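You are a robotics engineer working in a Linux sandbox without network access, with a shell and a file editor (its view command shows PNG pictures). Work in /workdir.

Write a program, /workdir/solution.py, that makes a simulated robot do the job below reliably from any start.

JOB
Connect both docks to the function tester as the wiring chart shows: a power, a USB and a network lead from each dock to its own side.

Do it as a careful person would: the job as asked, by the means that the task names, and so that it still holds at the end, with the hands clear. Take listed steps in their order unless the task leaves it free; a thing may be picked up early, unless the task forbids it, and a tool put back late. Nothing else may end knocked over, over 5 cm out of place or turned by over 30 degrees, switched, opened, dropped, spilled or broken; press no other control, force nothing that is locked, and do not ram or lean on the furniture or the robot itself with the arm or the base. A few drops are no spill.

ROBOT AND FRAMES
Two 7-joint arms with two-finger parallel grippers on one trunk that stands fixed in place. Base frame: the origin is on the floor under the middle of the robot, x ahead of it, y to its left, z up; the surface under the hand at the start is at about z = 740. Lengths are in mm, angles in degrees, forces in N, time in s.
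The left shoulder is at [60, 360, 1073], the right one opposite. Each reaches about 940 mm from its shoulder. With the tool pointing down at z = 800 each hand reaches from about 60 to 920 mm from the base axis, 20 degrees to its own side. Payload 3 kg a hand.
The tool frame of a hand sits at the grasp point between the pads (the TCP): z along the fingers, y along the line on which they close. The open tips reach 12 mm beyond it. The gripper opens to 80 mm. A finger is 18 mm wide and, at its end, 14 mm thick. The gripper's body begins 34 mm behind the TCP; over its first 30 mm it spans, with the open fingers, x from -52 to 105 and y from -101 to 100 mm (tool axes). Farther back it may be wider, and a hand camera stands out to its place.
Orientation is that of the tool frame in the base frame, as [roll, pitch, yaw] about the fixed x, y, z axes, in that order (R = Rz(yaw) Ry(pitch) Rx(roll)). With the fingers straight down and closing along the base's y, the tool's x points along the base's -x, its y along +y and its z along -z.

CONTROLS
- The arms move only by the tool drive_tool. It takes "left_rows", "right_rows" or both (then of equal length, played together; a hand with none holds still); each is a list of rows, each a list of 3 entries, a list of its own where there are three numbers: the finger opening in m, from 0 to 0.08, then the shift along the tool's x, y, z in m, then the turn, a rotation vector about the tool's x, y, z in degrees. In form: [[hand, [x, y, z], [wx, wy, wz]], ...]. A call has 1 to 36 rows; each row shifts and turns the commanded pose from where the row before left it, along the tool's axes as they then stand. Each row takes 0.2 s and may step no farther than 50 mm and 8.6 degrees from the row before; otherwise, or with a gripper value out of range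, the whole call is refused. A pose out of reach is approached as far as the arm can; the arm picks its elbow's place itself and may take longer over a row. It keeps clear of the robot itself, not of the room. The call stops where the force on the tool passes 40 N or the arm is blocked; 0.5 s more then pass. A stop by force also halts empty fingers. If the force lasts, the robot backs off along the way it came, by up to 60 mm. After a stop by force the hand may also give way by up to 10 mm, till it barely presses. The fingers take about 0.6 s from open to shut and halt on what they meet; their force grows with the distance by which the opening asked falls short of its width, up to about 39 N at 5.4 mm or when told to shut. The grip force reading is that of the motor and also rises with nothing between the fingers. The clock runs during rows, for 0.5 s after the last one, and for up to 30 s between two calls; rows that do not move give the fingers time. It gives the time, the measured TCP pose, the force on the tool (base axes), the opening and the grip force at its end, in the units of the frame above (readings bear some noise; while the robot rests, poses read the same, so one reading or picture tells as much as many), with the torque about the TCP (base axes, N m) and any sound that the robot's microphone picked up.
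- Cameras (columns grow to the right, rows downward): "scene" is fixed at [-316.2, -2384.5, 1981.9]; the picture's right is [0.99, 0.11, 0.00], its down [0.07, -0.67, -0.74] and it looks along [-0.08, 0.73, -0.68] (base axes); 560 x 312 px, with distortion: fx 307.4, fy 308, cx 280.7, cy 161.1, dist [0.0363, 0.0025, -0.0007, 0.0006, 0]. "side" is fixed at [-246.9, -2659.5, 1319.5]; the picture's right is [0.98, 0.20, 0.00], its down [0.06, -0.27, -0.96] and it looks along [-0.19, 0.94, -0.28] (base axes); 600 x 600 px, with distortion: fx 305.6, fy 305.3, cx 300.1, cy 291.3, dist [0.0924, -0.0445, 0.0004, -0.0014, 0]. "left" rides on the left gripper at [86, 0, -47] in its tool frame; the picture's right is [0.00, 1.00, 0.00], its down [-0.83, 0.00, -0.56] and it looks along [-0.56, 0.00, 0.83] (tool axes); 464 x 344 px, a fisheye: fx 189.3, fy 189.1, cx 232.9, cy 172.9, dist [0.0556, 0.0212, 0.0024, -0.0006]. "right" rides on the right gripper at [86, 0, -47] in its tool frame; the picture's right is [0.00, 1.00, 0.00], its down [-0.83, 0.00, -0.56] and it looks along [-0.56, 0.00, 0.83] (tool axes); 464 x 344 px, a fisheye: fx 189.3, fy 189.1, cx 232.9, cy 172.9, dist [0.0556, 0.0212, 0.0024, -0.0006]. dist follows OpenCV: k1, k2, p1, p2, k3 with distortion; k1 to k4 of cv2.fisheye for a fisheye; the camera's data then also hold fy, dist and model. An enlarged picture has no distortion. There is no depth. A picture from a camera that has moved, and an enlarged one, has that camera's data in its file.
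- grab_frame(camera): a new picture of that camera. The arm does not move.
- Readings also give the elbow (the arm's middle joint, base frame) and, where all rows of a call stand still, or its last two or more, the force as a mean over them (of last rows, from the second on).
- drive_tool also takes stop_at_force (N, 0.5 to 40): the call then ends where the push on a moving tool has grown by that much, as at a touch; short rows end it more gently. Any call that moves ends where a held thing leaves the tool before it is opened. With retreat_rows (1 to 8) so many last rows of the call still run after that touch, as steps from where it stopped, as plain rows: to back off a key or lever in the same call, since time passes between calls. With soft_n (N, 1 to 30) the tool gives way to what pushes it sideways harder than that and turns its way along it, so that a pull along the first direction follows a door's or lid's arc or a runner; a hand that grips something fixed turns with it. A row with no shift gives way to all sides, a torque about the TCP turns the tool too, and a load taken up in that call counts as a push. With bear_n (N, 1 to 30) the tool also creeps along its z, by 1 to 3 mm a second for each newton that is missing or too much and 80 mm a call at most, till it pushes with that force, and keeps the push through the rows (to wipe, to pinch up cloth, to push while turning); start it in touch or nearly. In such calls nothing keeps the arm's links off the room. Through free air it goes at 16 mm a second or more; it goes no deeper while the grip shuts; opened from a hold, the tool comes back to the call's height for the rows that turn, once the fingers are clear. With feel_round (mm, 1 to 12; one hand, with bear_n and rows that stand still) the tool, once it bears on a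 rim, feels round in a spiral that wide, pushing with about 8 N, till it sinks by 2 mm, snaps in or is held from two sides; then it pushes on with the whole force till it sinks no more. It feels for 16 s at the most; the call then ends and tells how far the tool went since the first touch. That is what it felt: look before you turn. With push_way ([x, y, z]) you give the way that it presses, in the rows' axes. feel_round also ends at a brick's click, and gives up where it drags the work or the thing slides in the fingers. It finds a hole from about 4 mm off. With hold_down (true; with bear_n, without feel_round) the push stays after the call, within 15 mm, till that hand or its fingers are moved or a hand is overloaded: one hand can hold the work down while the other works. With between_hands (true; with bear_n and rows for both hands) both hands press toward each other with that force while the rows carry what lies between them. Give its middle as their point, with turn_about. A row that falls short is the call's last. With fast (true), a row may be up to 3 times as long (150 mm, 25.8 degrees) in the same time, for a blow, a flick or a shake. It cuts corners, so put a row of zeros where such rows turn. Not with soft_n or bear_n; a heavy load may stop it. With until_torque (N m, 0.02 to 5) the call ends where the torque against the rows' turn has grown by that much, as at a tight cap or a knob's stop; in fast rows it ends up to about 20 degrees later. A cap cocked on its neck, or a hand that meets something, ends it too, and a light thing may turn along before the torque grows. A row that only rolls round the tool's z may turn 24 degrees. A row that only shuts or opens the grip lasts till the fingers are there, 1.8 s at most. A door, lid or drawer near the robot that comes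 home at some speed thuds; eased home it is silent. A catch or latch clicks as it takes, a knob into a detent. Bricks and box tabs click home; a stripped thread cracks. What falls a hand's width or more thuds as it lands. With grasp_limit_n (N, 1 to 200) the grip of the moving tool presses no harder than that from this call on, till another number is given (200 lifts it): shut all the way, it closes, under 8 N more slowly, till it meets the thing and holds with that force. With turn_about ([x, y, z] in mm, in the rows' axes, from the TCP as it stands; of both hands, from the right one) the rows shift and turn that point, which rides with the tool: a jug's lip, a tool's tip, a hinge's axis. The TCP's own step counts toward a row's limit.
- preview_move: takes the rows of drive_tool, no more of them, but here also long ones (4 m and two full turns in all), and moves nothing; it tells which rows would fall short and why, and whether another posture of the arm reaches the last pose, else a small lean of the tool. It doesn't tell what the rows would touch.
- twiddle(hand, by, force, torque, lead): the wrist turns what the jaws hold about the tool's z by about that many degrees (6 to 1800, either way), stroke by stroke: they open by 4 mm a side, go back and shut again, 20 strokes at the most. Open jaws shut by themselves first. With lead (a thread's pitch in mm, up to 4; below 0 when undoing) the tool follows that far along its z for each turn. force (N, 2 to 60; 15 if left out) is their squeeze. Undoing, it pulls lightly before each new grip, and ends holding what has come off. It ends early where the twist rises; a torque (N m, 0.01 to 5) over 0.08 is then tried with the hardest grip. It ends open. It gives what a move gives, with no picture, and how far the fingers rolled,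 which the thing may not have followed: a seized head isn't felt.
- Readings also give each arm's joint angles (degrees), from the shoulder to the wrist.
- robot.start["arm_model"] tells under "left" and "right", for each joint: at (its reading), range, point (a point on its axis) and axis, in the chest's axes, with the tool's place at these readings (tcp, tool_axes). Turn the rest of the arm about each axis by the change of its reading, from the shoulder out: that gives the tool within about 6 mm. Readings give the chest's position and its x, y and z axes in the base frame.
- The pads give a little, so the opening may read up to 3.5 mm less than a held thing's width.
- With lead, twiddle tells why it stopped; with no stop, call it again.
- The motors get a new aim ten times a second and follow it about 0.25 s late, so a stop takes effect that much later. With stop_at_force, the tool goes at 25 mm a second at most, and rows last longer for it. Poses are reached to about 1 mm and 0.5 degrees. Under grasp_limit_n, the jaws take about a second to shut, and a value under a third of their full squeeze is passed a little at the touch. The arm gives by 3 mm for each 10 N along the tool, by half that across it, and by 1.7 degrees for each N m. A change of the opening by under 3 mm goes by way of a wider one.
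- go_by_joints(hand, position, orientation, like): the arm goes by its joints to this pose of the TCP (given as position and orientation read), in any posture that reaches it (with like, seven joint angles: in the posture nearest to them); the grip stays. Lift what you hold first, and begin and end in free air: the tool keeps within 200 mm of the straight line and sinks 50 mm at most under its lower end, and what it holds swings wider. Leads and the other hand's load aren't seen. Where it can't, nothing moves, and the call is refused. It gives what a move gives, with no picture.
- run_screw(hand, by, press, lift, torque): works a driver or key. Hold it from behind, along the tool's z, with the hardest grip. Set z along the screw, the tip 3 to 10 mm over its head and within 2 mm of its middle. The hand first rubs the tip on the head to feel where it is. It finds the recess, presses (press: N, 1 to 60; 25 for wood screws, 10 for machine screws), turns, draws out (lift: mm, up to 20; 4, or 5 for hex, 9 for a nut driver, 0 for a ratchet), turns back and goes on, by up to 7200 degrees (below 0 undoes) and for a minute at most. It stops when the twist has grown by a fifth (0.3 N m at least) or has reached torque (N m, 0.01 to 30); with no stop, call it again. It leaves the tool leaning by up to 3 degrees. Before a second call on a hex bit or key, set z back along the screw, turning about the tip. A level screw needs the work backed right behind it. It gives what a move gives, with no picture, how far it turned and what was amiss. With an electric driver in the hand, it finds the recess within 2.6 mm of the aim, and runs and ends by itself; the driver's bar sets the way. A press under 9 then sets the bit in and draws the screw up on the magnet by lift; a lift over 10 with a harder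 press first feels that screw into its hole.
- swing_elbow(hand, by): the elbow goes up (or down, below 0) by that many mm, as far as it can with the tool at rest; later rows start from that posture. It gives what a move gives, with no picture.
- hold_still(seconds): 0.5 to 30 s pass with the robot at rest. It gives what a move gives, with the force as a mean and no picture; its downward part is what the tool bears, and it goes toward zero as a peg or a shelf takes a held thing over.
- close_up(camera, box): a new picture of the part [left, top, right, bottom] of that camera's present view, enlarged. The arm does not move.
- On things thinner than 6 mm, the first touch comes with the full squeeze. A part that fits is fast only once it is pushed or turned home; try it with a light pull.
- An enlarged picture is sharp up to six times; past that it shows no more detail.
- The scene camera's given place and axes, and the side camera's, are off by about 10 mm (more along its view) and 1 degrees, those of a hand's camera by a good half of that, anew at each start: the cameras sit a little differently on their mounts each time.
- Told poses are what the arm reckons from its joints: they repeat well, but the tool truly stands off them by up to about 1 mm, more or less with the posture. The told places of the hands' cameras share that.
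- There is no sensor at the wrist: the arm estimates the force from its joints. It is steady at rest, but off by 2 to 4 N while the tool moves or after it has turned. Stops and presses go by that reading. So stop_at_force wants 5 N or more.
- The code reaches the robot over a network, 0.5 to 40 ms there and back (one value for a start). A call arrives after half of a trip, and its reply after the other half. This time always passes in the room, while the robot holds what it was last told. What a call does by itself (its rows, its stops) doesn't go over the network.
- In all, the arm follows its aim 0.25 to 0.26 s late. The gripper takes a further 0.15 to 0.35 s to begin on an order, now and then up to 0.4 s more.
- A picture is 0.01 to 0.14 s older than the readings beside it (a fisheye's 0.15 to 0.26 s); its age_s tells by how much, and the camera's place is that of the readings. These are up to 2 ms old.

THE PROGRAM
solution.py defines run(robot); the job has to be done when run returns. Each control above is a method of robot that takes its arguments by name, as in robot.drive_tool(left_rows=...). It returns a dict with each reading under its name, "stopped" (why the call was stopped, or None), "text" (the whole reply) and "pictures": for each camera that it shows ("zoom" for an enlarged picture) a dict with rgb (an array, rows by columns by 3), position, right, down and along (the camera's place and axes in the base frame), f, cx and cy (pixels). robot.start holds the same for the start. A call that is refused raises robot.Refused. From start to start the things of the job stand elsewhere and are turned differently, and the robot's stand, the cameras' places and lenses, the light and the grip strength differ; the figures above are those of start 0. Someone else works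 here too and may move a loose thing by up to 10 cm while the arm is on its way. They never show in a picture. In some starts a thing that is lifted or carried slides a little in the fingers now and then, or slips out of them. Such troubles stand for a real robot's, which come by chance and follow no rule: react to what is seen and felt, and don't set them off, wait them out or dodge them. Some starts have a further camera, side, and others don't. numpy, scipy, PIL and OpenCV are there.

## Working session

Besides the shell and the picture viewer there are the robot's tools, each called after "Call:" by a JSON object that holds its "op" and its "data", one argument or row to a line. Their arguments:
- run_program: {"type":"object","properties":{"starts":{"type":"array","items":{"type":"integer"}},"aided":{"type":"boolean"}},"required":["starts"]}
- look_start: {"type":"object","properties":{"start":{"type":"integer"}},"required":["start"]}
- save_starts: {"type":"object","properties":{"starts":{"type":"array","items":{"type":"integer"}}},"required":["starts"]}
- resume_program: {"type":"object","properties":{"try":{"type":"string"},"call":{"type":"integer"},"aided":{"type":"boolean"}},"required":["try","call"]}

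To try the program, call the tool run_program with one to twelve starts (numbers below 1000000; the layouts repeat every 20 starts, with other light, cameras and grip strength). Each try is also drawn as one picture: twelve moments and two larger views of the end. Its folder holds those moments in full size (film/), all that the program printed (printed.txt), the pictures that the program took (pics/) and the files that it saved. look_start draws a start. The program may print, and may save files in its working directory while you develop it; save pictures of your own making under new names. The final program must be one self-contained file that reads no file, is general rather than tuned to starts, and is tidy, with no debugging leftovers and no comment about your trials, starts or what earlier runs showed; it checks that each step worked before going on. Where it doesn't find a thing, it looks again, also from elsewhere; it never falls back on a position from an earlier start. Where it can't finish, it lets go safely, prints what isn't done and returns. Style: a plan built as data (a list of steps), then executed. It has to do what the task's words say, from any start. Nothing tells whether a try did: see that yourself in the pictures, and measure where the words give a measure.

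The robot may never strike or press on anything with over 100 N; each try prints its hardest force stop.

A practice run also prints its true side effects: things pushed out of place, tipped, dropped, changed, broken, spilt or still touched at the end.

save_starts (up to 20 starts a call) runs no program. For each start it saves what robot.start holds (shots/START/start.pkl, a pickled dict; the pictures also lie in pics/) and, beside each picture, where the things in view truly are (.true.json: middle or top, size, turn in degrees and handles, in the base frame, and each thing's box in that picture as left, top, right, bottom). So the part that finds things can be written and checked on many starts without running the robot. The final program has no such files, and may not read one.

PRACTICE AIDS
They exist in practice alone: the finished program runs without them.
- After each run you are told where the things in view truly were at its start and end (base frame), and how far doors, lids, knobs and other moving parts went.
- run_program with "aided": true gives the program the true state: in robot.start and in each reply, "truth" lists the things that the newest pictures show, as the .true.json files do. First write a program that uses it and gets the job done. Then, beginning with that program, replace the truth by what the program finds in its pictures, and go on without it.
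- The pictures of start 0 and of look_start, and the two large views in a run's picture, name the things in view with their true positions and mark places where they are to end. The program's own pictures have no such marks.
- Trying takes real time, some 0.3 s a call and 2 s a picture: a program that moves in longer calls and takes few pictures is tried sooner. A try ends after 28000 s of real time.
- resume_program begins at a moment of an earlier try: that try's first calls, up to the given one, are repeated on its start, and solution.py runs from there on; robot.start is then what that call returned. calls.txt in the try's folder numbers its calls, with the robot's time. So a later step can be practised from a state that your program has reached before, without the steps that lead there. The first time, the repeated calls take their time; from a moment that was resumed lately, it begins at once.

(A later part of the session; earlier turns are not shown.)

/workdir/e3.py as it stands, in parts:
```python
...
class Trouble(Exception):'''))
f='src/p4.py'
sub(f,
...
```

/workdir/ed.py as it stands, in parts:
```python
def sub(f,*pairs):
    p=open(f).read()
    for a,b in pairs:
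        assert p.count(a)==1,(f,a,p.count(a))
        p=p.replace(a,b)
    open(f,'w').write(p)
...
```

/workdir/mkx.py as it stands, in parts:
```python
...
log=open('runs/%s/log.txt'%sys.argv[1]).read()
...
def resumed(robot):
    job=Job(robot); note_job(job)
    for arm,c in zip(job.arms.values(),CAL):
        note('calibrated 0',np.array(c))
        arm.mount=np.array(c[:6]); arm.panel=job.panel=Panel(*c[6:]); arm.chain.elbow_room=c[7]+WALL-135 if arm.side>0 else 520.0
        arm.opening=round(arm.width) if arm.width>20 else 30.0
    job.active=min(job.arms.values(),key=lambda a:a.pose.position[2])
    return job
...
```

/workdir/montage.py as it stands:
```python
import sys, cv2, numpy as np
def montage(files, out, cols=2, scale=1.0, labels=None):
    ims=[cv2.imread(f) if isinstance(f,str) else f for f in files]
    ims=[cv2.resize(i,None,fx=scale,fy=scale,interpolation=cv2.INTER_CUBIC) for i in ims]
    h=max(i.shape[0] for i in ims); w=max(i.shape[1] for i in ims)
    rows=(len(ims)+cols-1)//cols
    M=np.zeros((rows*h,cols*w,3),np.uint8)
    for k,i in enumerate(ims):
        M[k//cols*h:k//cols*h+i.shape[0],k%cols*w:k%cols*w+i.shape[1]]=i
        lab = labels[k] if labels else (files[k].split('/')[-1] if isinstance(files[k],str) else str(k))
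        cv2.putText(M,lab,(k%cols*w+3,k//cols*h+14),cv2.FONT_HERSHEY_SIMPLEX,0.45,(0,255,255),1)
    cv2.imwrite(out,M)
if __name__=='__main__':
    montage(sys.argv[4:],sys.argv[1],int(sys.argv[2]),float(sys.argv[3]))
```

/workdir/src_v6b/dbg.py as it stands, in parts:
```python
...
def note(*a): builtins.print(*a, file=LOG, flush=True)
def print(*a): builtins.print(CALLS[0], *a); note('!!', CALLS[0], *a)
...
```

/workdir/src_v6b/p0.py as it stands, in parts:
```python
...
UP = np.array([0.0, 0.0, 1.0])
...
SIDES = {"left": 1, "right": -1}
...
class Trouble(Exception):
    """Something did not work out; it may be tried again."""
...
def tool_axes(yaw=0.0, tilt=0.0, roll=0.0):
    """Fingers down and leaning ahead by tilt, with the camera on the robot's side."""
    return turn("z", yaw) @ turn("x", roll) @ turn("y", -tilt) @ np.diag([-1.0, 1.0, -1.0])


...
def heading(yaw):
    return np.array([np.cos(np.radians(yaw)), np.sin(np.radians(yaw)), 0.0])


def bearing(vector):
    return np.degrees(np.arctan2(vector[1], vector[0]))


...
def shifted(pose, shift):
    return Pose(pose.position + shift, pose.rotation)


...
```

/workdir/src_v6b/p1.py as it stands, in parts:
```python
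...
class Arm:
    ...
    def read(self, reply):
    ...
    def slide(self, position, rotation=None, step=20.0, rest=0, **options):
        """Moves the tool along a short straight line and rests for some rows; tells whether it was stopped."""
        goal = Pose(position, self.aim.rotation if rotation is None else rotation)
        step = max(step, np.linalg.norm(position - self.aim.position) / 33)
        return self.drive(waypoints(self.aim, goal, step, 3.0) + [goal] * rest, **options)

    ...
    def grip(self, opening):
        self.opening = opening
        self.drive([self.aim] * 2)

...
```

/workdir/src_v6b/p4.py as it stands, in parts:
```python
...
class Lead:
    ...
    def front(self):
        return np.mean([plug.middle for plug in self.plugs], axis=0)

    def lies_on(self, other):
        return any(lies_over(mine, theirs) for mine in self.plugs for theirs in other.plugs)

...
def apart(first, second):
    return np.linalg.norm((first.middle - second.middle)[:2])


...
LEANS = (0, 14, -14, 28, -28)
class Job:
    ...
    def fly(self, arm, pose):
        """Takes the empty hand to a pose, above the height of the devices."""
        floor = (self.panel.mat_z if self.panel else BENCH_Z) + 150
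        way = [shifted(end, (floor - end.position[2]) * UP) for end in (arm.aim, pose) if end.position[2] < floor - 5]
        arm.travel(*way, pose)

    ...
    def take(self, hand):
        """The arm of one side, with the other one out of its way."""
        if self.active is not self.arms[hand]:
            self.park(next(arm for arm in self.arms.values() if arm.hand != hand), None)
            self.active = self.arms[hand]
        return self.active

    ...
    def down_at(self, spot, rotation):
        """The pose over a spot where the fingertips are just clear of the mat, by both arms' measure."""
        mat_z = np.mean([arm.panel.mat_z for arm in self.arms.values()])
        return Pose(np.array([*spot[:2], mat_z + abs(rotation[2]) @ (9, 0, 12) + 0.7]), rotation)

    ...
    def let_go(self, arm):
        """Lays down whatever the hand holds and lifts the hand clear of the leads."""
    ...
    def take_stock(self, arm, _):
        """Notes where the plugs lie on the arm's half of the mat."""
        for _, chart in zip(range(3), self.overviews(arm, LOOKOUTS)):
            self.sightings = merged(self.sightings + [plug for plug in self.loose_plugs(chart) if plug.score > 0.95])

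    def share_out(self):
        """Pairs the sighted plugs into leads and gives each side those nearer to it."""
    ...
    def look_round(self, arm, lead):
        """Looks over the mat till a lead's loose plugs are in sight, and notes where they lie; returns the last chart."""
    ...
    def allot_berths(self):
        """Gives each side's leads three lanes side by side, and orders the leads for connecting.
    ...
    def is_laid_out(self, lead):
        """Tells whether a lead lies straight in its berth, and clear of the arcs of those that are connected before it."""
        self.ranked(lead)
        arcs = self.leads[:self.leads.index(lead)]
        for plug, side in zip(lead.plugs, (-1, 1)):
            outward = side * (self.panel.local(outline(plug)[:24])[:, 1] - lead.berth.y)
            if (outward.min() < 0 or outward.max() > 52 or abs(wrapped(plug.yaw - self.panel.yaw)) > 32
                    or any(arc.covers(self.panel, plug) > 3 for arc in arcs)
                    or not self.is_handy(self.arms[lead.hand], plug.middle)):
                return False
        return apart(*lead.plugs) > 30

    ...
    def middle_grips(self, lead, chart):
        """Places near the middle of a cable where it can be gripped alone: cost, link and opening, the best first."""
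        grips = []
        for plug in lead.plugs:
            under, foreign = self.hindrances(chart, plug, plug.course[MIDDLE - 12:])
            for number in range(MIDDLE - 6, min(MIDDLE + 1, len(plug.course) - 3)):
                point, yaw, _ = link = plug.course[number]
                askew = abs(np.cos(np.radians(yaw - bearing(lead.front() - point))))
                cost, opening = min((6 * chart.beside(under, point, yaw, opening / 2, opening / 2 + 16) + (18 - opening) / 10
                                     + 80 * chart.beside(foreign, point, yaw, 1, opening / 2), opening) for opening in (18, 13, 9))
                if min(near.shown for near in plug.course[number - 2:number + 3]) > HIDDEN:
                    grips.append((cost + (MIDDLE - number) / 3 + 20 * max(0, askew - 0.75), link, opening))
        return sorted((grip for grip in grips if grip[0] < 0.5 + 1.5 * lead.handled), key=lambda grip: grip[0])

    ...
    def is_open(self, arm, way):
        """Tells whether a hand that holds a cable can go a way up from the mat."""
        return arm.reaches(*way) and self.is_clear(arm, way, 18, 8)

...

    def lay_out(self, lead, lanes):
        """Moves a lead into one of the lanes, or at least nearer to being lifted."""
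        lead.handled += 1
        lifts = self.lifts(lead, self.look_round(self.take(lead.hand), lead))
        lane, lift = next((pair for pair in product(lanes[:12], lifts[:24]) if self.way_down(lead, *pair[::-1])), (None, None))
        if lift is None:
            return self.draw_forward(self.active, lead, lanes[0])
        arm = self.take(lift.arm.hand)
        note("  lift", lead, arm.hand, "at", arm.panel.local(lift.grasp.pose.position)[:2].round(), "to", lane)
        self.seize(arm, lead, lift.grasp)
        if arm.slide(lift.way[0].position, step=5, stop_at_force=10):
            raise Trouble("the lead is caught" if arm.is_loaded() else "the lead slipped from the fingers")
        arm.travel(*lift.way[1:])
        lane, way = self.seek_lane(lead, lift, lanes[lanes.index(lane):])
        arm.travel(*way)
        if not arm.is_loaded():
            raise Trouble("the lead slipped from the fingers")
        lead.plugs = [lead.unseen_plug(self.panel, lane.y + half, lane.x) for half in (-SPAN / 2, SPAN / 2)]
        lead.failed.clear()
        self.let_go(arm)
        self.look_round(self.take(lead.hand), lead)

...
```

View /workdir/v/a.png

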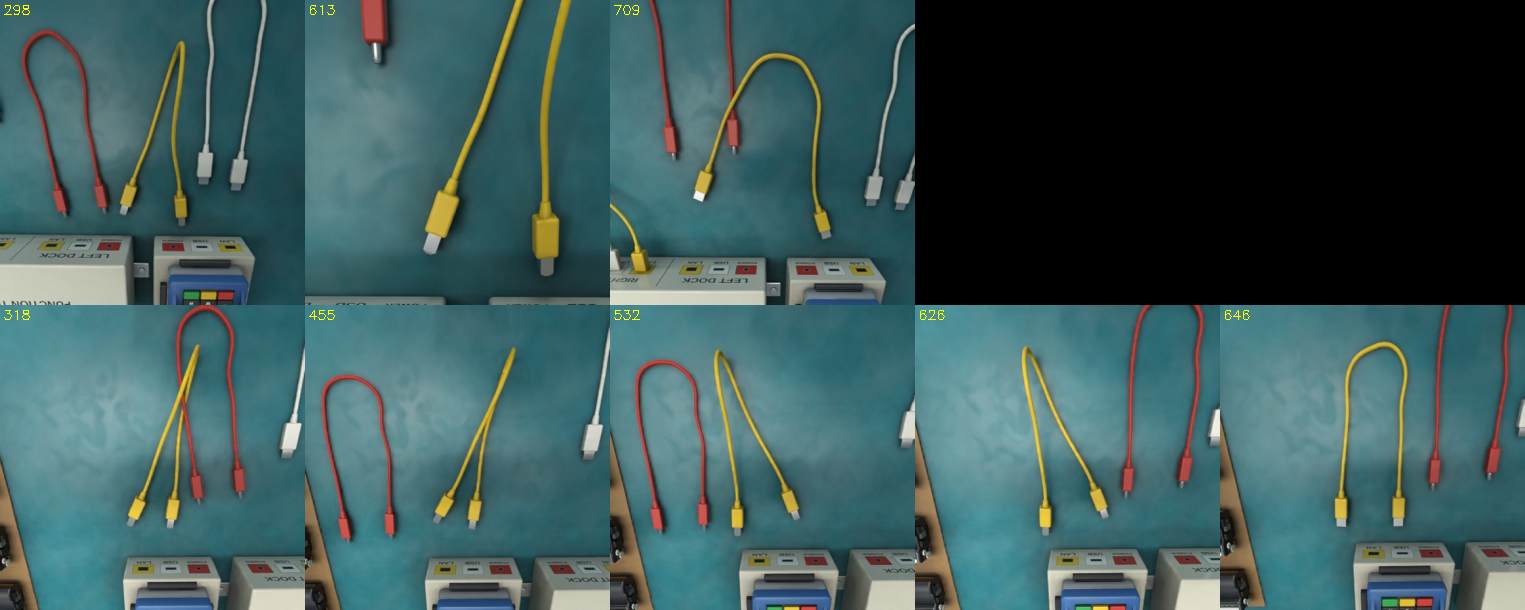

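```bash
cd /workdir && cat mkx.py; sed -n 1,37p src/x_bight.py; grep -n "^calibrated" runs/027_start34/log.txt runs/027_start33/log.txt runs/027_start32/log.txt runs/027_start21/log.txt; sed -n '/^def setup/,/^if __name/p' t16.py
```

```text
"""python3 mkx.py RUN experiment.py : solution.py = program + dbg + calibration of RUN + experiment"""
import sys,re
log=open('runs/%s/log.txt'%sys.argv[1]).read()
cal=[[float(v) for v in m.split()] for m in re.findall(r'calibrated \d+ \[(.*?)\]',log)]
src=''.join(open('src/%s.py'%n).read() for n in 'p0 p1 p2 p3 p4 dbg'.split())
src+='''
CAL=%r
def resumed(robot):
    job=Job(robot); note_job(job)
    for arm,c in zip(job.arms.values(),CAL):
        note('calibrated 0',np.array(c))
        arm.mount=np.array(c[:6]); arm.panel=job.panel=Panel(*c[6:]); arm.chain.elbow_room=c[7]+WALL-135 if arm.side>0 else 520.0
        arm.opening=round(arm.width) if arm.width>20 else 30.0
    job.active=min(job.arms.values(),key=lambda a:a.pose.position[2])
    return job
'''%cal+open(sys.argv[2]).read()
src=src.replace('self.lens = (robot.start["pictures"][hand], self.pose)','self.lens = (robot.start["pictures"].get(hand) or robot.grab_frame(camera=hand)["pictures"][hand], self.pose)')
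open('solution.py','w').write(src); compile(src,'solution.py','exec')
def bight(job, arm, lead, goal_y, goal_x=-270, extra=40, watch=False):
    job.take(arm.hand)
    job.look_round(arm, lead)
    a, b = lead.plugs
    k = min(range(20, min(len(a.course), len(b.course))), key=lambda k: np.linalg.norm(a.course[k].point - b.course[k].point))
    mid = (a.course[k].point + b.course[k].point) / 2; yaw = a.course[k].yaw
    front = (a.middle + b.middle) / 2
    note('apex', k, job.panel.local(mid), yaw, np.linalg.norm(front - mid))
    facing = np.degrees(np.arctan2(*(front - mid)[1::-1]))
    ty = wrapped(yaw if abs(wrapped(yaw + 90 * arm.side)) < 90 else yaw + 180)
    for tilt in (0, 15, -15, 25, -25):
        pose = job.down_at(mid, tool_axes(ty, tilt))
        if arm.reaches(pose): break
    for tilt in (0, 15, -15, 25, -25):
        end = job.down_at(arm.panel.point(goal_x, goal_y), tool_axes(arm.panel.yaw - 90 * arm.side, tilt))
        if arm.reaches(end): break
    arm.grip(14.0); job.fly(arm, shifted(pose, 55 * UP))
    job.lower(arm, pose.position); arm.grip(0.0); note('width', arm.width)
    H = 185.0
    arm.drive([shifted(pose, 210 * np.sin(t) * UP + 160 * (1 - np.cos(t)) * heading(facing)) for t in np.radians(np.linspace(3, 90, 30))]); note('force', arm.force)
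    arm.travel(shifted(end, (H + extra) * arm.panel.inward + 215 * UP))
    arm.settle()
    arm.drive([shifted(end, H * np.cos(t) * UP + UP + (H * (1 - np.sin(t)) + extra * (1 - t / np.pi * 2)) * arm.panel.inward) for t in np.radians(np.linspace(0, 90, 34))])
    job.let_go(arm)
    for p in range(2): lead.plugs[p] = lead.plugs[p]._replace(middle=arm.panel.point(goal_x + 160, goal_y + 52 * p - 26, -30))
    job.look_round(arm, lead)

def run(robot):
    job = resumed(robot)
    for hand in SIDES: job.take_stock(job.take(hand), None)
    job.share_out()
    L = {(l.hand, l.kind.name): l for l in job.leads}
    R, F = job.arms['right'], job.arms['left']
    bight(job, R, L['right', 'network'], -280)
    bight(job, R, L['right', 'power'], -165, extra=60)
    bight(job, R, L['right', 'USB'], -55, -290, extra=80)
    bight(job, F, L['left', 'power'], 55, -290, extra=20)
runs/027_start34/log.txt:9:calibrated 42 [  7.03  -7.15  -0.7    0.01  -0.73  -0.2  528.9    9.64 774.91  -0.17] 0.26
runs/027_start34/log.txt:21:calibrated 42 [  1.57  -6.2   -6.17   0.42  -0.23   0.07 528.9    9.87 776.56   0.08] 0.09
runs/027_start33/log.txt:9:calibrated 42 [  6.77  -3.41 -15.94  -0.34   0.29  -0.24 630.19   9.89 775.34   0.27] 0.17
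runs/027_start33/log.txt:21:calibrated 42 [  2.1    0.37  -1.71  -0.06  -0.01  -0.35 628.45  10.42 776.24   0.24] 0.18
runs/027_start32/log.txt:9:calibrated 42 [ -1.43  -0.27  -1.69   0.18   0.74  -0.47 679.42  10.03 775.14   0.07] 0.09
runs/027_start32/log.txt:21:calibrated 42 [  1.14  -3.44  -4.05   0.19   0.21   0.33 679.14  11.03 776.44   0.04] 0.16
runs/027_start21/log.txt:9:calibrated 42 [ -1.32   1.27 -11.01   0.11  -0.78  -0.41 529.14  10.68 775.18  -0.1 ] 0.14
runs/027_start21/log.txt:39:calibrated 42 [ -0.39  -8.16  -6.21   0.08  -0.26   0.13 530.22  10.44 776.16  -0.01] 0.15
def setup(run):
    class R: start=pickle.load(open('shots/0/start.pkl','rb'))
    job=Job(R)
    cal=[np.array(re.search(r'\[(.*)\]',l).group(1).split(),float) for l in open(glob.glob('runs/%s'%run)[0]+'/log.txt') if l.startswith('calibrated')]
    for a,c in zip(job.arms.values(),cal):
        a.mount=c[:6]; a.panel=job.panel=Panel(*c[6:]); a.chain.elbow_room=c[7]+WALL-135 if a.side>0 else 520
    return job,table(run)
def case(run,call,hand,name,xy,done):
    job,T=setup(run); arm=job.arms[hand]
    for l in job.leads:
        if l.hand[0]+l.kind.name[0] in done: l.empty=[]
    lead=[l for l in job.leads if l.hand==hand and l.kind.name==name][0]
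    view=View(picture(T[call]),arm.mount); job.look_from=lambda *a: view
    lead.plugs=[Plug(lead.kind,arm.panel.point(*xy[:2],-30),xy[2],1)]
    chart=job.examine(arm,lead,0); plug=lead.plugs[0]
    im=show(view.rgb); print(run,call,brief(arm.panel,[plug]))
    for p,_ in chart.trace(plug): cv2.circle(im,tuple(int(v) for v in view.project(p)),2,(255,0,255),-1)
    for fp,col in ((True,(0,255,0)),(False,(255,128,0))):
        t0=time.time(); g=job.best_grasp(arm,lead,chart,plug,fp)
        print('   ',fp,g and (round(g.cost,1),round(g.opening),g.thickness,round(tool_yaw(g.pose.rotation))),'%.1fs'%(time.time()-t0))
        if g:
            for s in (1,-1):
                q=g.pose.position-10*UP+np.array([(x,s*(g.opening/2+y),0) for x,y in ((-9,0),(9,0),(9,14),(-9,14))])@turn('z',tool_yaw(g.pose.rotation)).T
                cv2.polylines(im,[view.project(q).astype(np.int32)],True,col,1)
    return im
if __name__=='__main__':
```

```bash
cd /workdir && python3 - <<'EOF'
import glob,re,collections
for d in sorted(glob.glob('runs/02[067]_*')+glob.glob('runs/01[789]_*')):
    w=[float(x) for x in re.findall(r'width ([0-9.]+)',open(d+'/log.txt').read())]
    f=lambda a,b:(lambda v:'%.1f-%.1f'%(min(v),max(v)) if v else '-')([x for x in w if a<x<b])
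    print(d[5:].replace('_start','/'),f(.3,5),f(10,12.4),sorted(set(x for x in w if 12.4<x<15.2))[:4],f(15.2,18),end=' | ')
EOF
cat > e4.py <<'EOF'
from ed import *
f='src/p4.py'
sub(f,('''    def lies_on(self, other):''','''    def stands_upright(self):
        """Tells whether the bend stands on edge, so that from above both halves of the cable run together there."""
        links = list(zip(*(plug.course[21:27] for plug in self.plugs)))
        return len(links) > 1 and all(np.linalg.norm(one.point - other.point) < 30 for one, other in links)

    def lies_on(self, other):'''),
('''    def lay_out(self, lead, lanes):''','''    def topple(self, lead):
        """Pushes an upright bend over, toward the plug of its upper half, which looks the thicker."""
        lower, upper = sorted(lead.plugs, key=lambda plug: np.median([link.shown for link in plug.course[8:20]]))
        spot = lower.course[22].point
        across = heading(bearing(lead.front() - spot) + 90)
        across *= np.sign(across @ (upper.middle - lower.middle))
        for hand, yaw, tilt in product(sorted(SIDES, key=lambda hand: hand != lead.hand), (0, 45, -45, 90, -90), LEANS):
            rotation = tool_axes(self.panel.yaw + yaw, tilt)
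            start, end = (shifted(self.down_at(spot + way * across, rotation), 7 * UP) for way in (-36, 40))
            if self.is_open(self.arms[hand], [shifted(start, 70 * UP), start, end]):
                arm = self.take(hand)
                note("  topple", hand, yaw, tilt, across, [np.median([link.shown for link in plug.course[8:20]]) for plug in (lower, upper)])
                arm.grip(4.0)
                self.fly(arm, shifted(start, 70 * UP))
                if not arm.slide(start.position, step=5, stop_at_force=8):
                    arm.slide(end.position, step=5, stop_at_force=8)
                self.let_go(arm)
                return self.look_round(self.take(lead.hand), lead)
        raise Trouble("the bend of the %s is out of reach" % lead)

    def lay_out(self, lead, lanes):'''),
('''        lifts = self.lifts(lead, self.look_round(self.take(lead.hand), lead))
''','''        chart = self.look_round(self.take(lead.hand), lead)
        if lead.stands_upright():
            return self.topple(lead)
        lifts = self.lifts(lead, chart)
'''),
('if grip[0] < 0.5 + 1.5 * lead.handled)','if grip[0] < min(0.5 + 1.5 * lead.handled, 5))'),
('return apart(*lead.plugs) > 30','return apart(*lead.plugs) > 30 and not lead.stands_upright()'))
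EOF
python3 e4.py; cat > src/x_top.py <<'EOF'
def run(robot):
    job = resumed(robot)
    job.let_go(job.active)
    for hand in SIDES: job.take_stock(job.take(hand), None)
    job.share_out(); job.allot_berths()
    for lead in job.leads:
        note(lead, lead.stands_upright(), [len(p.course) for p in lead.plugs])
        if lead.stands_upright():
            for k in range(3):
                if job.is_laid_out(lead): break
                try: job.lay_out(lead, [lead.berth])
                except Trouble as t: print(t); job.let_go(job.active)
EOF
python3 mkx.py 027_start33 src/x_top.py
```

```text
017/10 - 11.3-11.5 [14.5] 16.1-16.3 | 017/11 - 11.0-11.0 [14.1, 14.3] 16.1-16.3 | 017/14 2.4-3.1 11.2-11.2 [14.3] 16.1-16.4 | 017/3 - 10.9-11.1 [14.3] 16.0-16.2 | 017/4 4.2-4.2 11.0-11.2 [14.3, 14.5] 16.1-16.3 | 017/5 2.8-2.8 11.0-11.0 [14.2, 14.3] 16.1-16.1 | 018/0 2.6-2.6 11.3-11.3 [14.2] 15.9-16.2 | 018/1 2.9-2.9 11.2-11.5 [13.4, 14.4] 16.0-16.3 | 018/14 3.1-3.1 11.5-11.5 [14.3] 16.1-16.4 | 018/15 - 11.4-11.5 [14.6] 16.3-16.3 | 018/16 1.2-2.4 10.8-11.2 [14.0] 15.6-16.0 | 018/18 2.3-2.3 11.0-11.2 [14.2] 16.0-16.0 | 018/2 2.6-3.0 10.9-11.2 [14.2] 15.5-15.8 | 018/6 1.6-3.5 10.9-11.6 [14.5] 15.6-16.5 | 019/12 2.6-2.6 11.2-11.4 [14.0, 14.3] 16.1-16.6 | 019/14 3.1-3.8 11.2-11.5 [13.6, 14.3] 16.1-16.4 | 019/16 2.4-2.4 10.8-11.2 [14.0] 15.6-16.0 | 019/18 2.5-2.7 11.0-11.2 [14.0, 14.2] 15.8-16.0 | 019/6 - 11.3-11.5 [14.3, 14.4, 14.5] 16.3-16.3 | 019/7 - 11.3-11.3 [14.3, 14.5] 16.1-16.1 | 019/8 - 11.2-11.4 [14.4] 16.2-16.2 | 019/9 - 11.2-11.2 [14.0, 14.4] 16.0-16.2 | 020/1 2.6-4.2 11.2-11.2 [13.4, 13.8, 14.4] 16.0-16.3 | 020/12 3.1-3.1 11.2-11.2 [13.3, 13.5, 14.3] 16.1-16.1 | 020/13 2.9-2.9 11.3-11.5 [14.4, 14.5] 16.2-16.3 | 020/14 2.8-4.2 11.2-11.5 [14.3] 16.1-16.4 | 020/17 2.6-3.7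 11.0-11.2 [14.2] 15.7-16.2 | 020/18 2.2-2.3 11.0-11.2 [14.0, 14.2, 14.6] 16.0-16.0 | 020/19 - 11.2-11.5 [14.0, 14.3] 15.7-16.1 | 020/3 2.1-2.3 11.1-11.1 [14.3, 14.5] 15.8-16.0 | 026/1 2.2-3.5 11.2-11.5 [14.4] 16.3-16.3 | 026/12 2.6-2.6 11.2-11.2 [14.3] 15.9-16.1 | 026/14 2.4-3.1 11.2-11.5 [14.3] 15.7-16.4 | 026/16 2.0-2.4 10.8-11.2 [14.0] 16.0-16.0 | 026/17 2.2-2.9 11.0-11.2 [14.2, 14.3] 16.0-16.1 | 026/6 2.4-4.4 11.3-11.5 [13.4, 13.5, 14.3, 14.4] 16.2-16.3 | 027/20 2.5-2.9 11.0-11.2 [14.0, 14.2] 16.0-16.0 | 027/21 2.6-2.9 11.2-11.2 [13.4, 14.4] 16.0-16.3 | 027/22 2.4-2.9 10.7-11.2 [14.3] 15.8-16.2 | 027/23 2.2-2.8 10.9-11.2 [14.0, 14.3] 16.0-16.0 | 027/26 2.0-3.0 11.0-11.0 [14.2] 16.0-16.0 | 027/32 2.6-2.9 11.1-11.3 [13.4, 14.3, 14.4] 15.7-16.2 | 027/33 2.1-3.0 11.2-11.4 [13.4, 14.4] 15.8-16.2 | 027/34 1.9-2.7 11.1-11.2 [14.3] 15.8-16.0 | 027/36 2.9-3.1 11.2-11.2 [14.3] 16.1-16.1 | 027/37 1.9-2.6 10.8-11.3 [14.2] 15.6-16.1 | 027/38 1.8-2.9 11.0-11.3 [14.2] 16.0-16.0 | 027/39 2.3-2.6 10.9-11.2 [13.9, 14.2] 15.8-15.8 | 
```

Call:
{"op": "resume_program", "data": {
  "try": "027_start33",
  "call": 298
}}

```text
start 33: the program ran to its end; ended at 506 s after 32 calls; force stops 0; side effects: none; picture: runs/028_start33/film.png
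truly, at the start (base frame, mm): power lead middle [478.0, 67.0, 743.0]; power plug middle [575.0, 103.0, 746.0], turned -83.0 degrees; power plug middle [581.0, 52.0, 746.0], turned -84.0 degrees; usb lead middle [372.0, 195.0, 742.0]; usb plug middle [473.0, 219.0, 744.0], turned -92.0 degrees; usb plug middle [471.0, 167.0, 744.0], turned -92.0 degrees; network lead middle [468.0, 120.0, 748.0]; network plug middle [543.0, 191.0, 747.0], turned -59.0 degrees; network plug middle [570.0, 146.0, 747.0], turned -59.0 degrees; power lead middle [380.0, -130.0, 743.0]; power plug middle [476.0, -91.0, 746.0], turned -83.0 degrees; power plug middle [483.0, -143.0, 746.0], turned -83.0 degrees; usb lead middle [443.0, 2.0, 742.0]; usb plug middle [546.0, 10.0, 744.0], turned -98.0 degrees; usb plug middle [537.0, -41.0, 744.0], turned -101.0 degrees; network lead middle [516.0, -362.0, 743.0]
truly, at the end (base frame, mm): power lead middle [478.0, 67.0, 743.0]; power plug middle [575.0, 103.0, 746.0], turned -83.0 degrees; power plug middle [581.0, 52.0, 746.0], turned -84.0 degrees; usb lead middle [439.0, 252.0, 742.0]; usb plug middle [542.0, 272.0, 744.0], turned -92.0 degrees; usb plug middle [535.0, 230.0, 744.0], turned -90.0 degrees; network lead middle [487.0, 183.0, 766.0]; network plug middle [587.0, 204.0, 749.0], turned -173.0 degrees; network plug middle [574.0, 137.0, 747.0], turned -102.0 degrees; power lead middle [446.0, -143.0, 743.0]; power plug middle [546.0, -115.0, 746.0], turned -90.0 degrees; power plug middle [546.0, -171.0, 746.0], turned -86.0 degrees; usb lead middle [372.0, -44.0, 742.0]; usb plug middle [470.0, -10.0, 744.0], turned -90.0 degrees; usb plug middle [473.0, -79.0, 744.0], turned -92.0 degrees; network lead middle [430.0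, -245.0, 743.0]
```

```bash
cd /workdir && ls && wc -l src/*.py && cat runs/028_start33/log.txt | tail -40 | cut -c1-260; cat src/x_top.py
```

```text
__pycache__
base.py
build.sh
cal.py
dev.py
ds.py
e1.py
e2.py
e3.py
e4.py
e5.py
e6.py
e7.py
ed.py
gj.py
kin.py
last.sh
lay.py
lg.sh
lh.sh
mkx.py
montage.py
pan.json
pics
pics.py
runs
shots
solution.py
src
src_v1
src_v3
src_v4
src_v5
src_v6a
src_v6b
start0
t1.py
t10.py
t11.py
t12.py
t13.py
t14.py
t15.py
t16.py
t17.py
t18.py
t19.py
t2.py
t20.py
t21.py
t22.py
t23.py
t24.py
t25.py
t3.py
t4.py
t5.py
t6.py
t7.py
t8.py
t9.py
v
vis.py
    24 src/dbg.py
   154 src/p0.py
   163 src/p1.py
   116 src/p2.py
   222 src/p3.py
   830 src/p4.py
    37 src/x_bight.py
    52 src/x_link.py
    67 src/x_phys.py
    22 src/x_probe.py
    31 src/x_survey.py
    71 src/x_tol.py
    12 src/x_top.py
    65 src/x_tray.py
  1866 total
   * 0 l [ 571.4  168.3 1006.6] F [-1.2  0.5  0.1] w 10.8  ['2.14 times; it has an f, cx and cy of its own']
   * 0 r [ 390.1 -319.5 1420. ] F [ 1.9  3.6 -2. ] w 10.7  ['2.14 times; it has an f, cx and cy of its own']
calibrated 0 [  6.77  -3.41 -15.94  -0.34   0.29  -0.24 630.19   9.89 775.34   0.27]
calibrated 0 [  2.1    0.37  -1.71  -0.06  -0.01  -0.35 628.45  10.42 776.24   0.24]
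    pic 3
    pic 7
    pic 11
    pic 22
    pic 26
    pic 30
stock right power lead (-83,-126 0° 1.40) (-83,-183 0° 1.40)
stock left power lead (-53,92 6° 1.40) (-47,41 6° 1.40)
stock right USB lead (-153,-89 0° 1.36) (-155,-21 0° 1.37)
stock left USB lead (-83,261 0° 1.38) (-89,219 0° 1.36)
stock right network lead (-104,-222 0° 1.40) (-98,-289 0° 1.40)
stock left network lead (-55,127 -18° 1.40) (-41,194 6° 1.39)
berth right power lead Lane(x=-100, y=-154)
berth right network lead Lane(x=-100, y=-254)
berth right USB lead Lane(x=-155, y=-54)
berth left network lead Lane(x=-100, y=154)
berth left USB lead Lane(x=-100, y=294)
berth left power lead Lane(x=-155, y=54)
right power lead False [50, 50]
right network lead False [50, 50]
right USB lead False [21, 20]
left network lead False [32, 32]
left USB lead False [50, 50]
left power lead False [50, 50]
def run(robot):
    job = resumed(robot)
    job.let_go(job.active)
    for hand in SIDES: job.take_stock(job.take(hand), None)
    job.share_out(); job.allot_berths()
    for lead in job.leads:
        note(lead, lead.stands_upright(), [len(p.course) for p in lead.plugs])
        if lead.stands_upright():
            for k in range(3):
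                if job.is_laid_out(lead): break
                try: job.lay_out(lead, [lead.berth])
                except Trouble as t: print(t); job.let_go(job.active)
```

```bash
cd /workdir && cat src/p0.py src/p1.py
```

```text
"""Wires both docks to the function tester: a power, a USB and a network lead for each side.

Each arm measures the sockets and its own camera, picks the plugs from the mat one by one, pushes each
home till it snaps, and inspects its work. Lengths are in mm, angles in degrees and forces in N.
"""
from collections import namedtuple
from itertools import permutations, product

import cv2
import numpy as np
from scipy.optimize import least_squares, linear_sum_assignment
from scipy.spatial.transform import Rotation

UP = np.array([0.0, 0.0, 1.0])
CAMERA = np.array([86.0, 0.0, -47.0])  # a hand camera's place in the tool frame
BENCH_Z = 740.0       # rough height of the bench, to begin the search with
SOCKET_HEIGHT = 35.6  # of all sockets above the mat
WALL = 530.0          # from the tester's middle to the wall on its left
CABLE = 4.0           # a cable's thickness
LINK = 5.0            # the step in which a cable is traced
MIDDLE = 32           # the number of the link in a cable's middle
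SPAN = 58.0           # between the plugs of a lead that is laid out in a U
LEG = 164.0           # from the bend of that U to its plugs
HANG = 185.0          # a lead that is lifted so high by its middle just touches the mat
ALOFT = 310.0         # at this height it hangs clear of the devices
TILT = 20.0           # a level plug is held with this lean, which keeps the hand off the devices
HOLD_BACK = 4.0       # the TCP holds a plug this far behind the middle of its body
TIP = 14.6            # the fingertips reach this far below the TCP
SURE = 1.05           # a plug's outline that scores higher is no chance likeness
HIDDEN = 0.35         # a cable that shows less of its width lies under another
SIDES = {"left": 1, "right": -1}

# body, nose: length, width, height; hole: half width, half height;
# sockets: distance from the tester's middle to its own socket and to the dock's, as the chart pairs them;
# sag: how far the connected lead reaches out from the panel.
Kind = namedtuple("Kind", "name body nose hole sockets sag")
KINDS = {kind.name: kind for kind in (
    Kind("power", (28.0, 12.0, 12.0), (9.0, 5.5, 5.5), (3.0, 3.0), (104.0, 184.0), 175.0),
    Kind("USB", (28.0, 17.0, 9.0), (9.0, 12.0, 4.5), (6.3, 2.6), (68.0, 220.0), 160.0),
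    Kind("network", (26.0, 15.0, 14.0), (13.0, 11.7, 8.0), (6.2, 4.4), (32.0, 256.0), 135.0))}

Pose = namedtuple("Pose", "position rotation")
Plug = namedtuple("Plug", "kind middle yaw score course", defaults=((),))
Link = namedtuple("Link", "point yaw shown")  # of a cable; yaw points back to the plug, shown is the visible share
Grasp = namedtuple("Grasp", "cost pose opening thickness")
Lift = namedtuple("Lift", "grasp arm way rotation")  # rotation: of the hand when the lead points at the panel
Step = namedtuple("Step", "action hand lead tries")


class Lane(namedtuple("Lane", "x y")):
    """Room for a lead that points at the panel; x and y give the spot between its plugs in the panel's frame."""

    def contains(self, x, y):
        return (abs(y - self.y) < 45) & (x < self.x + 50) & (x > self.x - LEG - 20)


class Trouble(Exception):
    """Something did not work out; it may be tried again."""


# ---------------------------------------------------------------- geometry

def turn(axis, degrees):
    return cv2.Rodrigues(np.radians(float(degrees)) * np.eye(3)["xyz".index(axis)])[0]


def tool_axes(yaw=0.0, tilt=0.0, roll=0.0):
    """Fingers down and leaning ahead by tilt, with the camera on the robot's side."""
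    return turn("z", yaw) @ turn("x", roll) @ turn("y", -tilt) @ np.diag([-1.0, 1.0, -1.0])


def tool_yaw(rotation):
    return np.degrees(np.arctan2(-rotation[0, 1], rotation[1, 1]))


def heading(yaw):
    return np.array([np.cos(np.radians(yaw)), np.sin(np.radians(yaw)), 0.0])


def bearing(vector):
    return np.degrees(np.arctan2(vector[1], vector[0]))


def wrapped(degrees):
    return (degrees + 180.0) % 360.0 - 180.0


def shifted(pose, shift):
    return Pose(pose.position + shift, pose.rotation)


def corners(along, width, height):
    return np.array(list(product(along, (-width / 2, width / 2), (-height / 2, height / 2))))


def waypoints(start, end, longest, widest):
    """Evenly spaced poses on the straight way between two poses, the first one left out."""
    shift = end.position - start.position
    spin = Rotation.from_matrix(start.rotation.T @ end.rotation).as_rotvec()
    count = int(max(np.linalg.norm(shift) / longest, np.degrees(np.linalg.norm(spin)) / widest)) + 1
    return [Pose(start.position + shift * k / count, start.rotation @ cv2.Rodrigues(spin * k / count)[0])
            for k in range(1, count + 1)]


def aimed(target, distance, yaw, elevation, tilt, roll=0.0):
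    """The pose from which the hand's camera sees the target from a given distance and direction."""
    rotation = tool_axes(yaw, tilt, roll)
    sight = np.cos(np.radians(elevation)) * heading(yaw) - np.sin(np.radians(elevation)) * UP
    return Pose(target - distance * sight - rotation @ CAMERA, rotation)


class Panel:
    """The common front of tester and docks, at the sockets' height; x runs into the devices, y to the left."""

    def __init__(self, x, y, z, yaw):
        self.yaw = yaw
        self.origin = np.array([x, y, z])
        self.axes = turn("z", yaw)
        self.inward = self.axes[:, 0]
        self.mat_z = z - SOCKET_HEIGHT

    def point(self, x, y, z=0.0):
        return self.origin + np.stack(np.broadcast_arrays(x, y, z), -1) @ self.axes.T

    def local(self, points):
        return (points - self.origin) @ self.axes


# Boxes in the panel's frame (x range, y range, height above the mat): tester, wall, tray, docks and terminals.
FIXTURES = [((0, 110), (-129, 129), 84), ((-900, 400), (WALL, 900), 900), ((-255, 400), (-900, -432), 36)] + [
    (x, sorted((side * inner, side * outer)), top) for side in (1, -1)
    for x, inner, outer, top in (((0, 219), 160, 280, 60), ((12, 219), 170, 270, 100), ((25, 219), 165, 275, 116))]

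# Points on the gripper's body and its camera, in the tool frame.
HAND = [(side * x, y, z) for side in (1, -1) for x, z in ((17, -34), (25, -46), (31, -64), (31, -95))
        for y in range(-100, 101, 10)] + [
    (x, side * y, z) for side in (1, 0, -1)
    for x, y, z in ((-52, 16, -47), (-52, 16, -65), (-52, 16, -82), (95, 10, -50), (109, 10, -70), (76, 10, -63))]


def on_mat(x, y):
    return (x > -280) & (y > -418) & (y < WALL - 5) & ((x < -2) | (abs(y) > 283))


def clearance(panel, boxes, pose, opening):
    """The gap between the hand at a pose and the nearest of the boxes."""
    fingers = [(x, side * (opening / 2 + y), z) for x in (-9, 9) for side in (1, -1)
               for y, z in ((0, 10), (7, 10), (14, 10), (0, 0), (15, 0), (0, -12), (19, -12), (26, -34))]
    points = panel.local(pose.position + np.array(HAND + fingers) @ pose.rotation.T) + SOCKET_HEIGHT * UP
    low = np.array([(x[0], y[0], -50) for x, y, _ in boxes])[:, None]
    high = np.array([(x[1], y[1], top) for x, y, top in boxes])[:, None]
    beyond = np.maximum(low - points, points - high)
    return (np.linalg.norm(np.maximum(beyond, 0), axis=-1) + np.minimum(beyond.max(-1), 0)).min()


# ---------------------------------------------------------------- arms

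class Chain:
    """An arm's kinematics, for choosing a posture that is clear of the joints' limits and of the wall."""

    def __init__(self, start, hand, side):
        model = start["arm_model"][hand]
        self.side = side
        self.home = np.array(model["at"])
        self.low, self.high = np.array(model["range"]).T
        self.points = np.array(model["point"]) + start["chest position"]
        self.axes = np.array(model["axis"]) / np.linalg.norm(model["axis"], axis=1)[:, None]
        self.tcp = np.array(model["tcp"]) + start["chest position"]
        self.tool = np.array(model["tool_axes"]).T
        self.elbow_room = 400.0

    def forward(self, angles):
        turns = Rotation.from_rotvec(self.axes * (angles - self.home)[:, None], degrees=True).as_matrix()
        rotation, shift, joints = np.eye(3), np.zeros(3), []
        for point, step in zip(self.points, turns):
            joints.append(rotation @ point + shift)
            shift = shift + rotation @ (point - step @ point)
            rotation = rotation @ step
        outward = self.side * np.array(joints)[2:5, 1] + (0, 0, 25) - self.elbow_room
        return rotation @ self.tcp + shift, rotation @ self.tool, outward

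    def posture(self, pose):
        """Joint angles with the elbow turned inward and the wrist flat, or None where there are none."""
        def misfit(angles):
            tcp, axes, outward = self.forward(angles)
            room = np.minimum(angles - self.low, self.high - angles)
            return np.concatenate([tcp - pose.position, 300 * cv2.Rodrigues(axes @ pose.rotation.T)[0].ravel(),
                                   np.logaddexp(0, outward / 20 + 1), np.logaddexp(0, 3 - room / 3),
                                   [0.015 * angles[4], 0.006 * angles[2]]])

        swivel = -self.side * bearing(pose.position - self.points[0])
        angles = np.array([swivel + 15, 25, -15, 135, 0, 15, swivel + self.side * tool_yaw(pose.rotation)])
        for attempt in range(40):
            errors = misfit(angles)
            slopes = np.stack([misfit(angles + nudge) - errors for nudge in 0.01 * np.eye(7)], 1) / 0.01
            step = -np.linalg.solve(slopes.T @ slopes + 1e-4 * 1.25 ** attempt * np.eye(7), slopes.T @ errors)
            angles = angles + step / max(1.0, abs(step).max() / 15)
            if abs(step).max() < 0.3:
                break
        reached = np.linalg.norm(misfit(angles)[:6]) < 1.5 and self.forward(angles)[2].max() < 0
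        inside = (angles > self.low + 3).all() and (angles < self.high - 3).all()
        plain = angles[1] > -70 and abs(angles[2]) < 85 and abs(angles[4]) < (80 if angles[3] < 163 else 35)
        return angles if reached and inside and plain else None


class Arm:
    """One arm with its gripper and its hand camera."""

    def __init__(self, robot, hand):
        self.robot, self.hand = robot, hand
        self.side = SIDES[hand]
        self.chain = Chain(robot.start, hand, self.side)
        self.panel, self.mount = None, np.zeros(6)
        self.opening, self.snaps = 80.0, 0
        self.read(robot.start)
        self.aim = self.pose
        self.lens = (robot.start["pictures"][hand], self.pose)

    def read(self, reply):
        rotation = Rotation.from_euler("xyz", reply[self.hand + "_orientation"], degrees=True).as_matrix()
        self.pose = Pose(np.array(reply[self.hand + "_position"], float), rotation)
        self.force = np.array(reply[self.hand + "_contact_force"], float)
        self.width = reply[self.hand + "_width"]
        self.angles = np.array(reply[self.hand + "_joint angles"], float)
        self.snaps += "snap" in str(reply.get("heard"))
        note_reply(self, reply)
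        return reply["stopped"]

    def call(self, control, **arguments):
        """Runs a control that moves the arm; tells whether it was stopped."""
        try:
            stopped = self.read(getattr(self.robot, control)(**arguments))
        except self.robot.Refused as refusal:
            self.aim = self.pose
            raise Trouble("a move was refused: %s" % refusal)
        if stopped or np.linalg.norm(self.pose.position - self.aim.position) > 10:
            self.aim = self.pose
        return bool(stopped)

    def reaches(self, *poses):
        return all(self.chain.posture(pose) is not None for pose in poses)

    def travel(self, *poses):
        """Goes through free air along straight lines, in short hops that each have a chosen posture."""
        if not self.reaches(poses[-1]):
            raise Trouble("the %s arm cannot reach there" % self.hand)
        legs = zip((self.aim,) + poses, poses)
        for hop in [hop for start, end in legs for hop in waypoints(start, end, 130.0, 30.0)]:
            for lean in (0, 8, 16, 26):
                goal = Pose(hop.position, hop.rotation @ turn("y", lean))
                posture = self.chain.posture(goal)
                if posture is not None:
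                    self.hop(goal, posture)
                    break

    def hop(self, goal, posture):
        count = int(abs(posture - self.angles).max() / 35) + 1
        start, before = self.aim, self.angles
        spin = cv2.Rodrigues(start.rotation.T @ goal.rotation)[0]
        for share in np.arange(1, count + 1) / count:
            self.aim = pose = Pose(start.position + share * (goal.position - start.position),
                                   start.rotation @ cv2.Rodrigues(share * spin)[0])
            orientation = Rotation.from_matrix(pose.rotation).as_euler("xyz", degrees=True)
            stopped = self.call("go_by_joints", hand=self.hand, position=pose.position.tolist(),
                                orientation=orientation.tolist(), like=(before + share * (posture - before)).tolist())
            if stopped or np.linalg.norm(self.pose.position - pose.position) > 10:
                raise Trouble("the %s arm was stopped on its way" % self.hand)

    def slide(self, position, rotation=None, step=20.0, rest=0, **options):
        """Moves the tool along a short straight line and rests for some rows; tells whether it was stopped."""
        goal = Pose(position, self.aim.rotation if rotation is None else rotation)
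        step = max(step, np.linalg.norm(position - self.aim.position) / 33)
        return self.drive(waypoints(self.aim, goal, step, 3.0) + [goal] * rest, **options)

    def drive(self, poses, **options):
        rows = [[self.opening / 1000, (start.rotation.T @ (end.position - start.position) / 1000).round(7).tolist(),
                 Rotation.from_matrix(start.rotation.T @ end.rotation).as_rotvec(degrees=True).round(4).tolist()]
                for start, end in zip([self.aim] + poses, poses)]
        self.aim = poses[-1]
        return self.call("drive_tool", **{self.hand + "_rows": rows}, **options)

    def bear(self, way, force, **options):
        """Creeps along a direction of the base frame till the tool pushes with that force."""
        self.drive([self.aim] * 8, bear_n=force, push_way=(self.pose.rotation.T @ way).tolist(), **options)
        self.aim = self.pose

    def grip(self, opening):
        self.opening = opening
        self.drive([self.aim] * 2)

    def is_loaded(self):
        return self.opening == 0 and self.width > 0.8

    def holds(self, thickness):
        """Tells whether the fingers are shut on something that thick; a network plug on its side is 1 mm thinner."""
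        give = {KINDS["network"].body[1]: 1.45, CABLE: 3.2}.get(thickness, 2.4)
        return self.opening == 0 and -give < self.width - thickness < 1.0

    def settle(self):
        self.call("hold_still", seconds=0.5)

    def look(self):
        return View(self.robot.grab_frame(camera=self.hand)["pictures"][self.hand], self.mount)

    def look_at(self, points):
        """An enlarged picture that shows the given points."""
        picture, pose = self.lens
        moved = self.pose.rotation @ pose.rotation.T
        camera = dict(picture, position=self.pose.position + moved @ (picture["position"] - pose.position))
        camera.update({name: moved @ picture[name] for name in ("right", "down", "along")})
        pixels = View(camera, self.mount).project(points)
        size = np.array(picture["rgb"].shape[1::-1])
        low = np.clip(pixels.min(0), (60, 20), size - (80, 40))
        high = np.clip(pixels.max(0), low + 12, size - (60, 20))
        box = [int(value) for value in (*low, *(high + 1))]
        return View(self.robot.close_up(camera=self.hand, box=box)["pictures"]["zoom"], self.mount)
```

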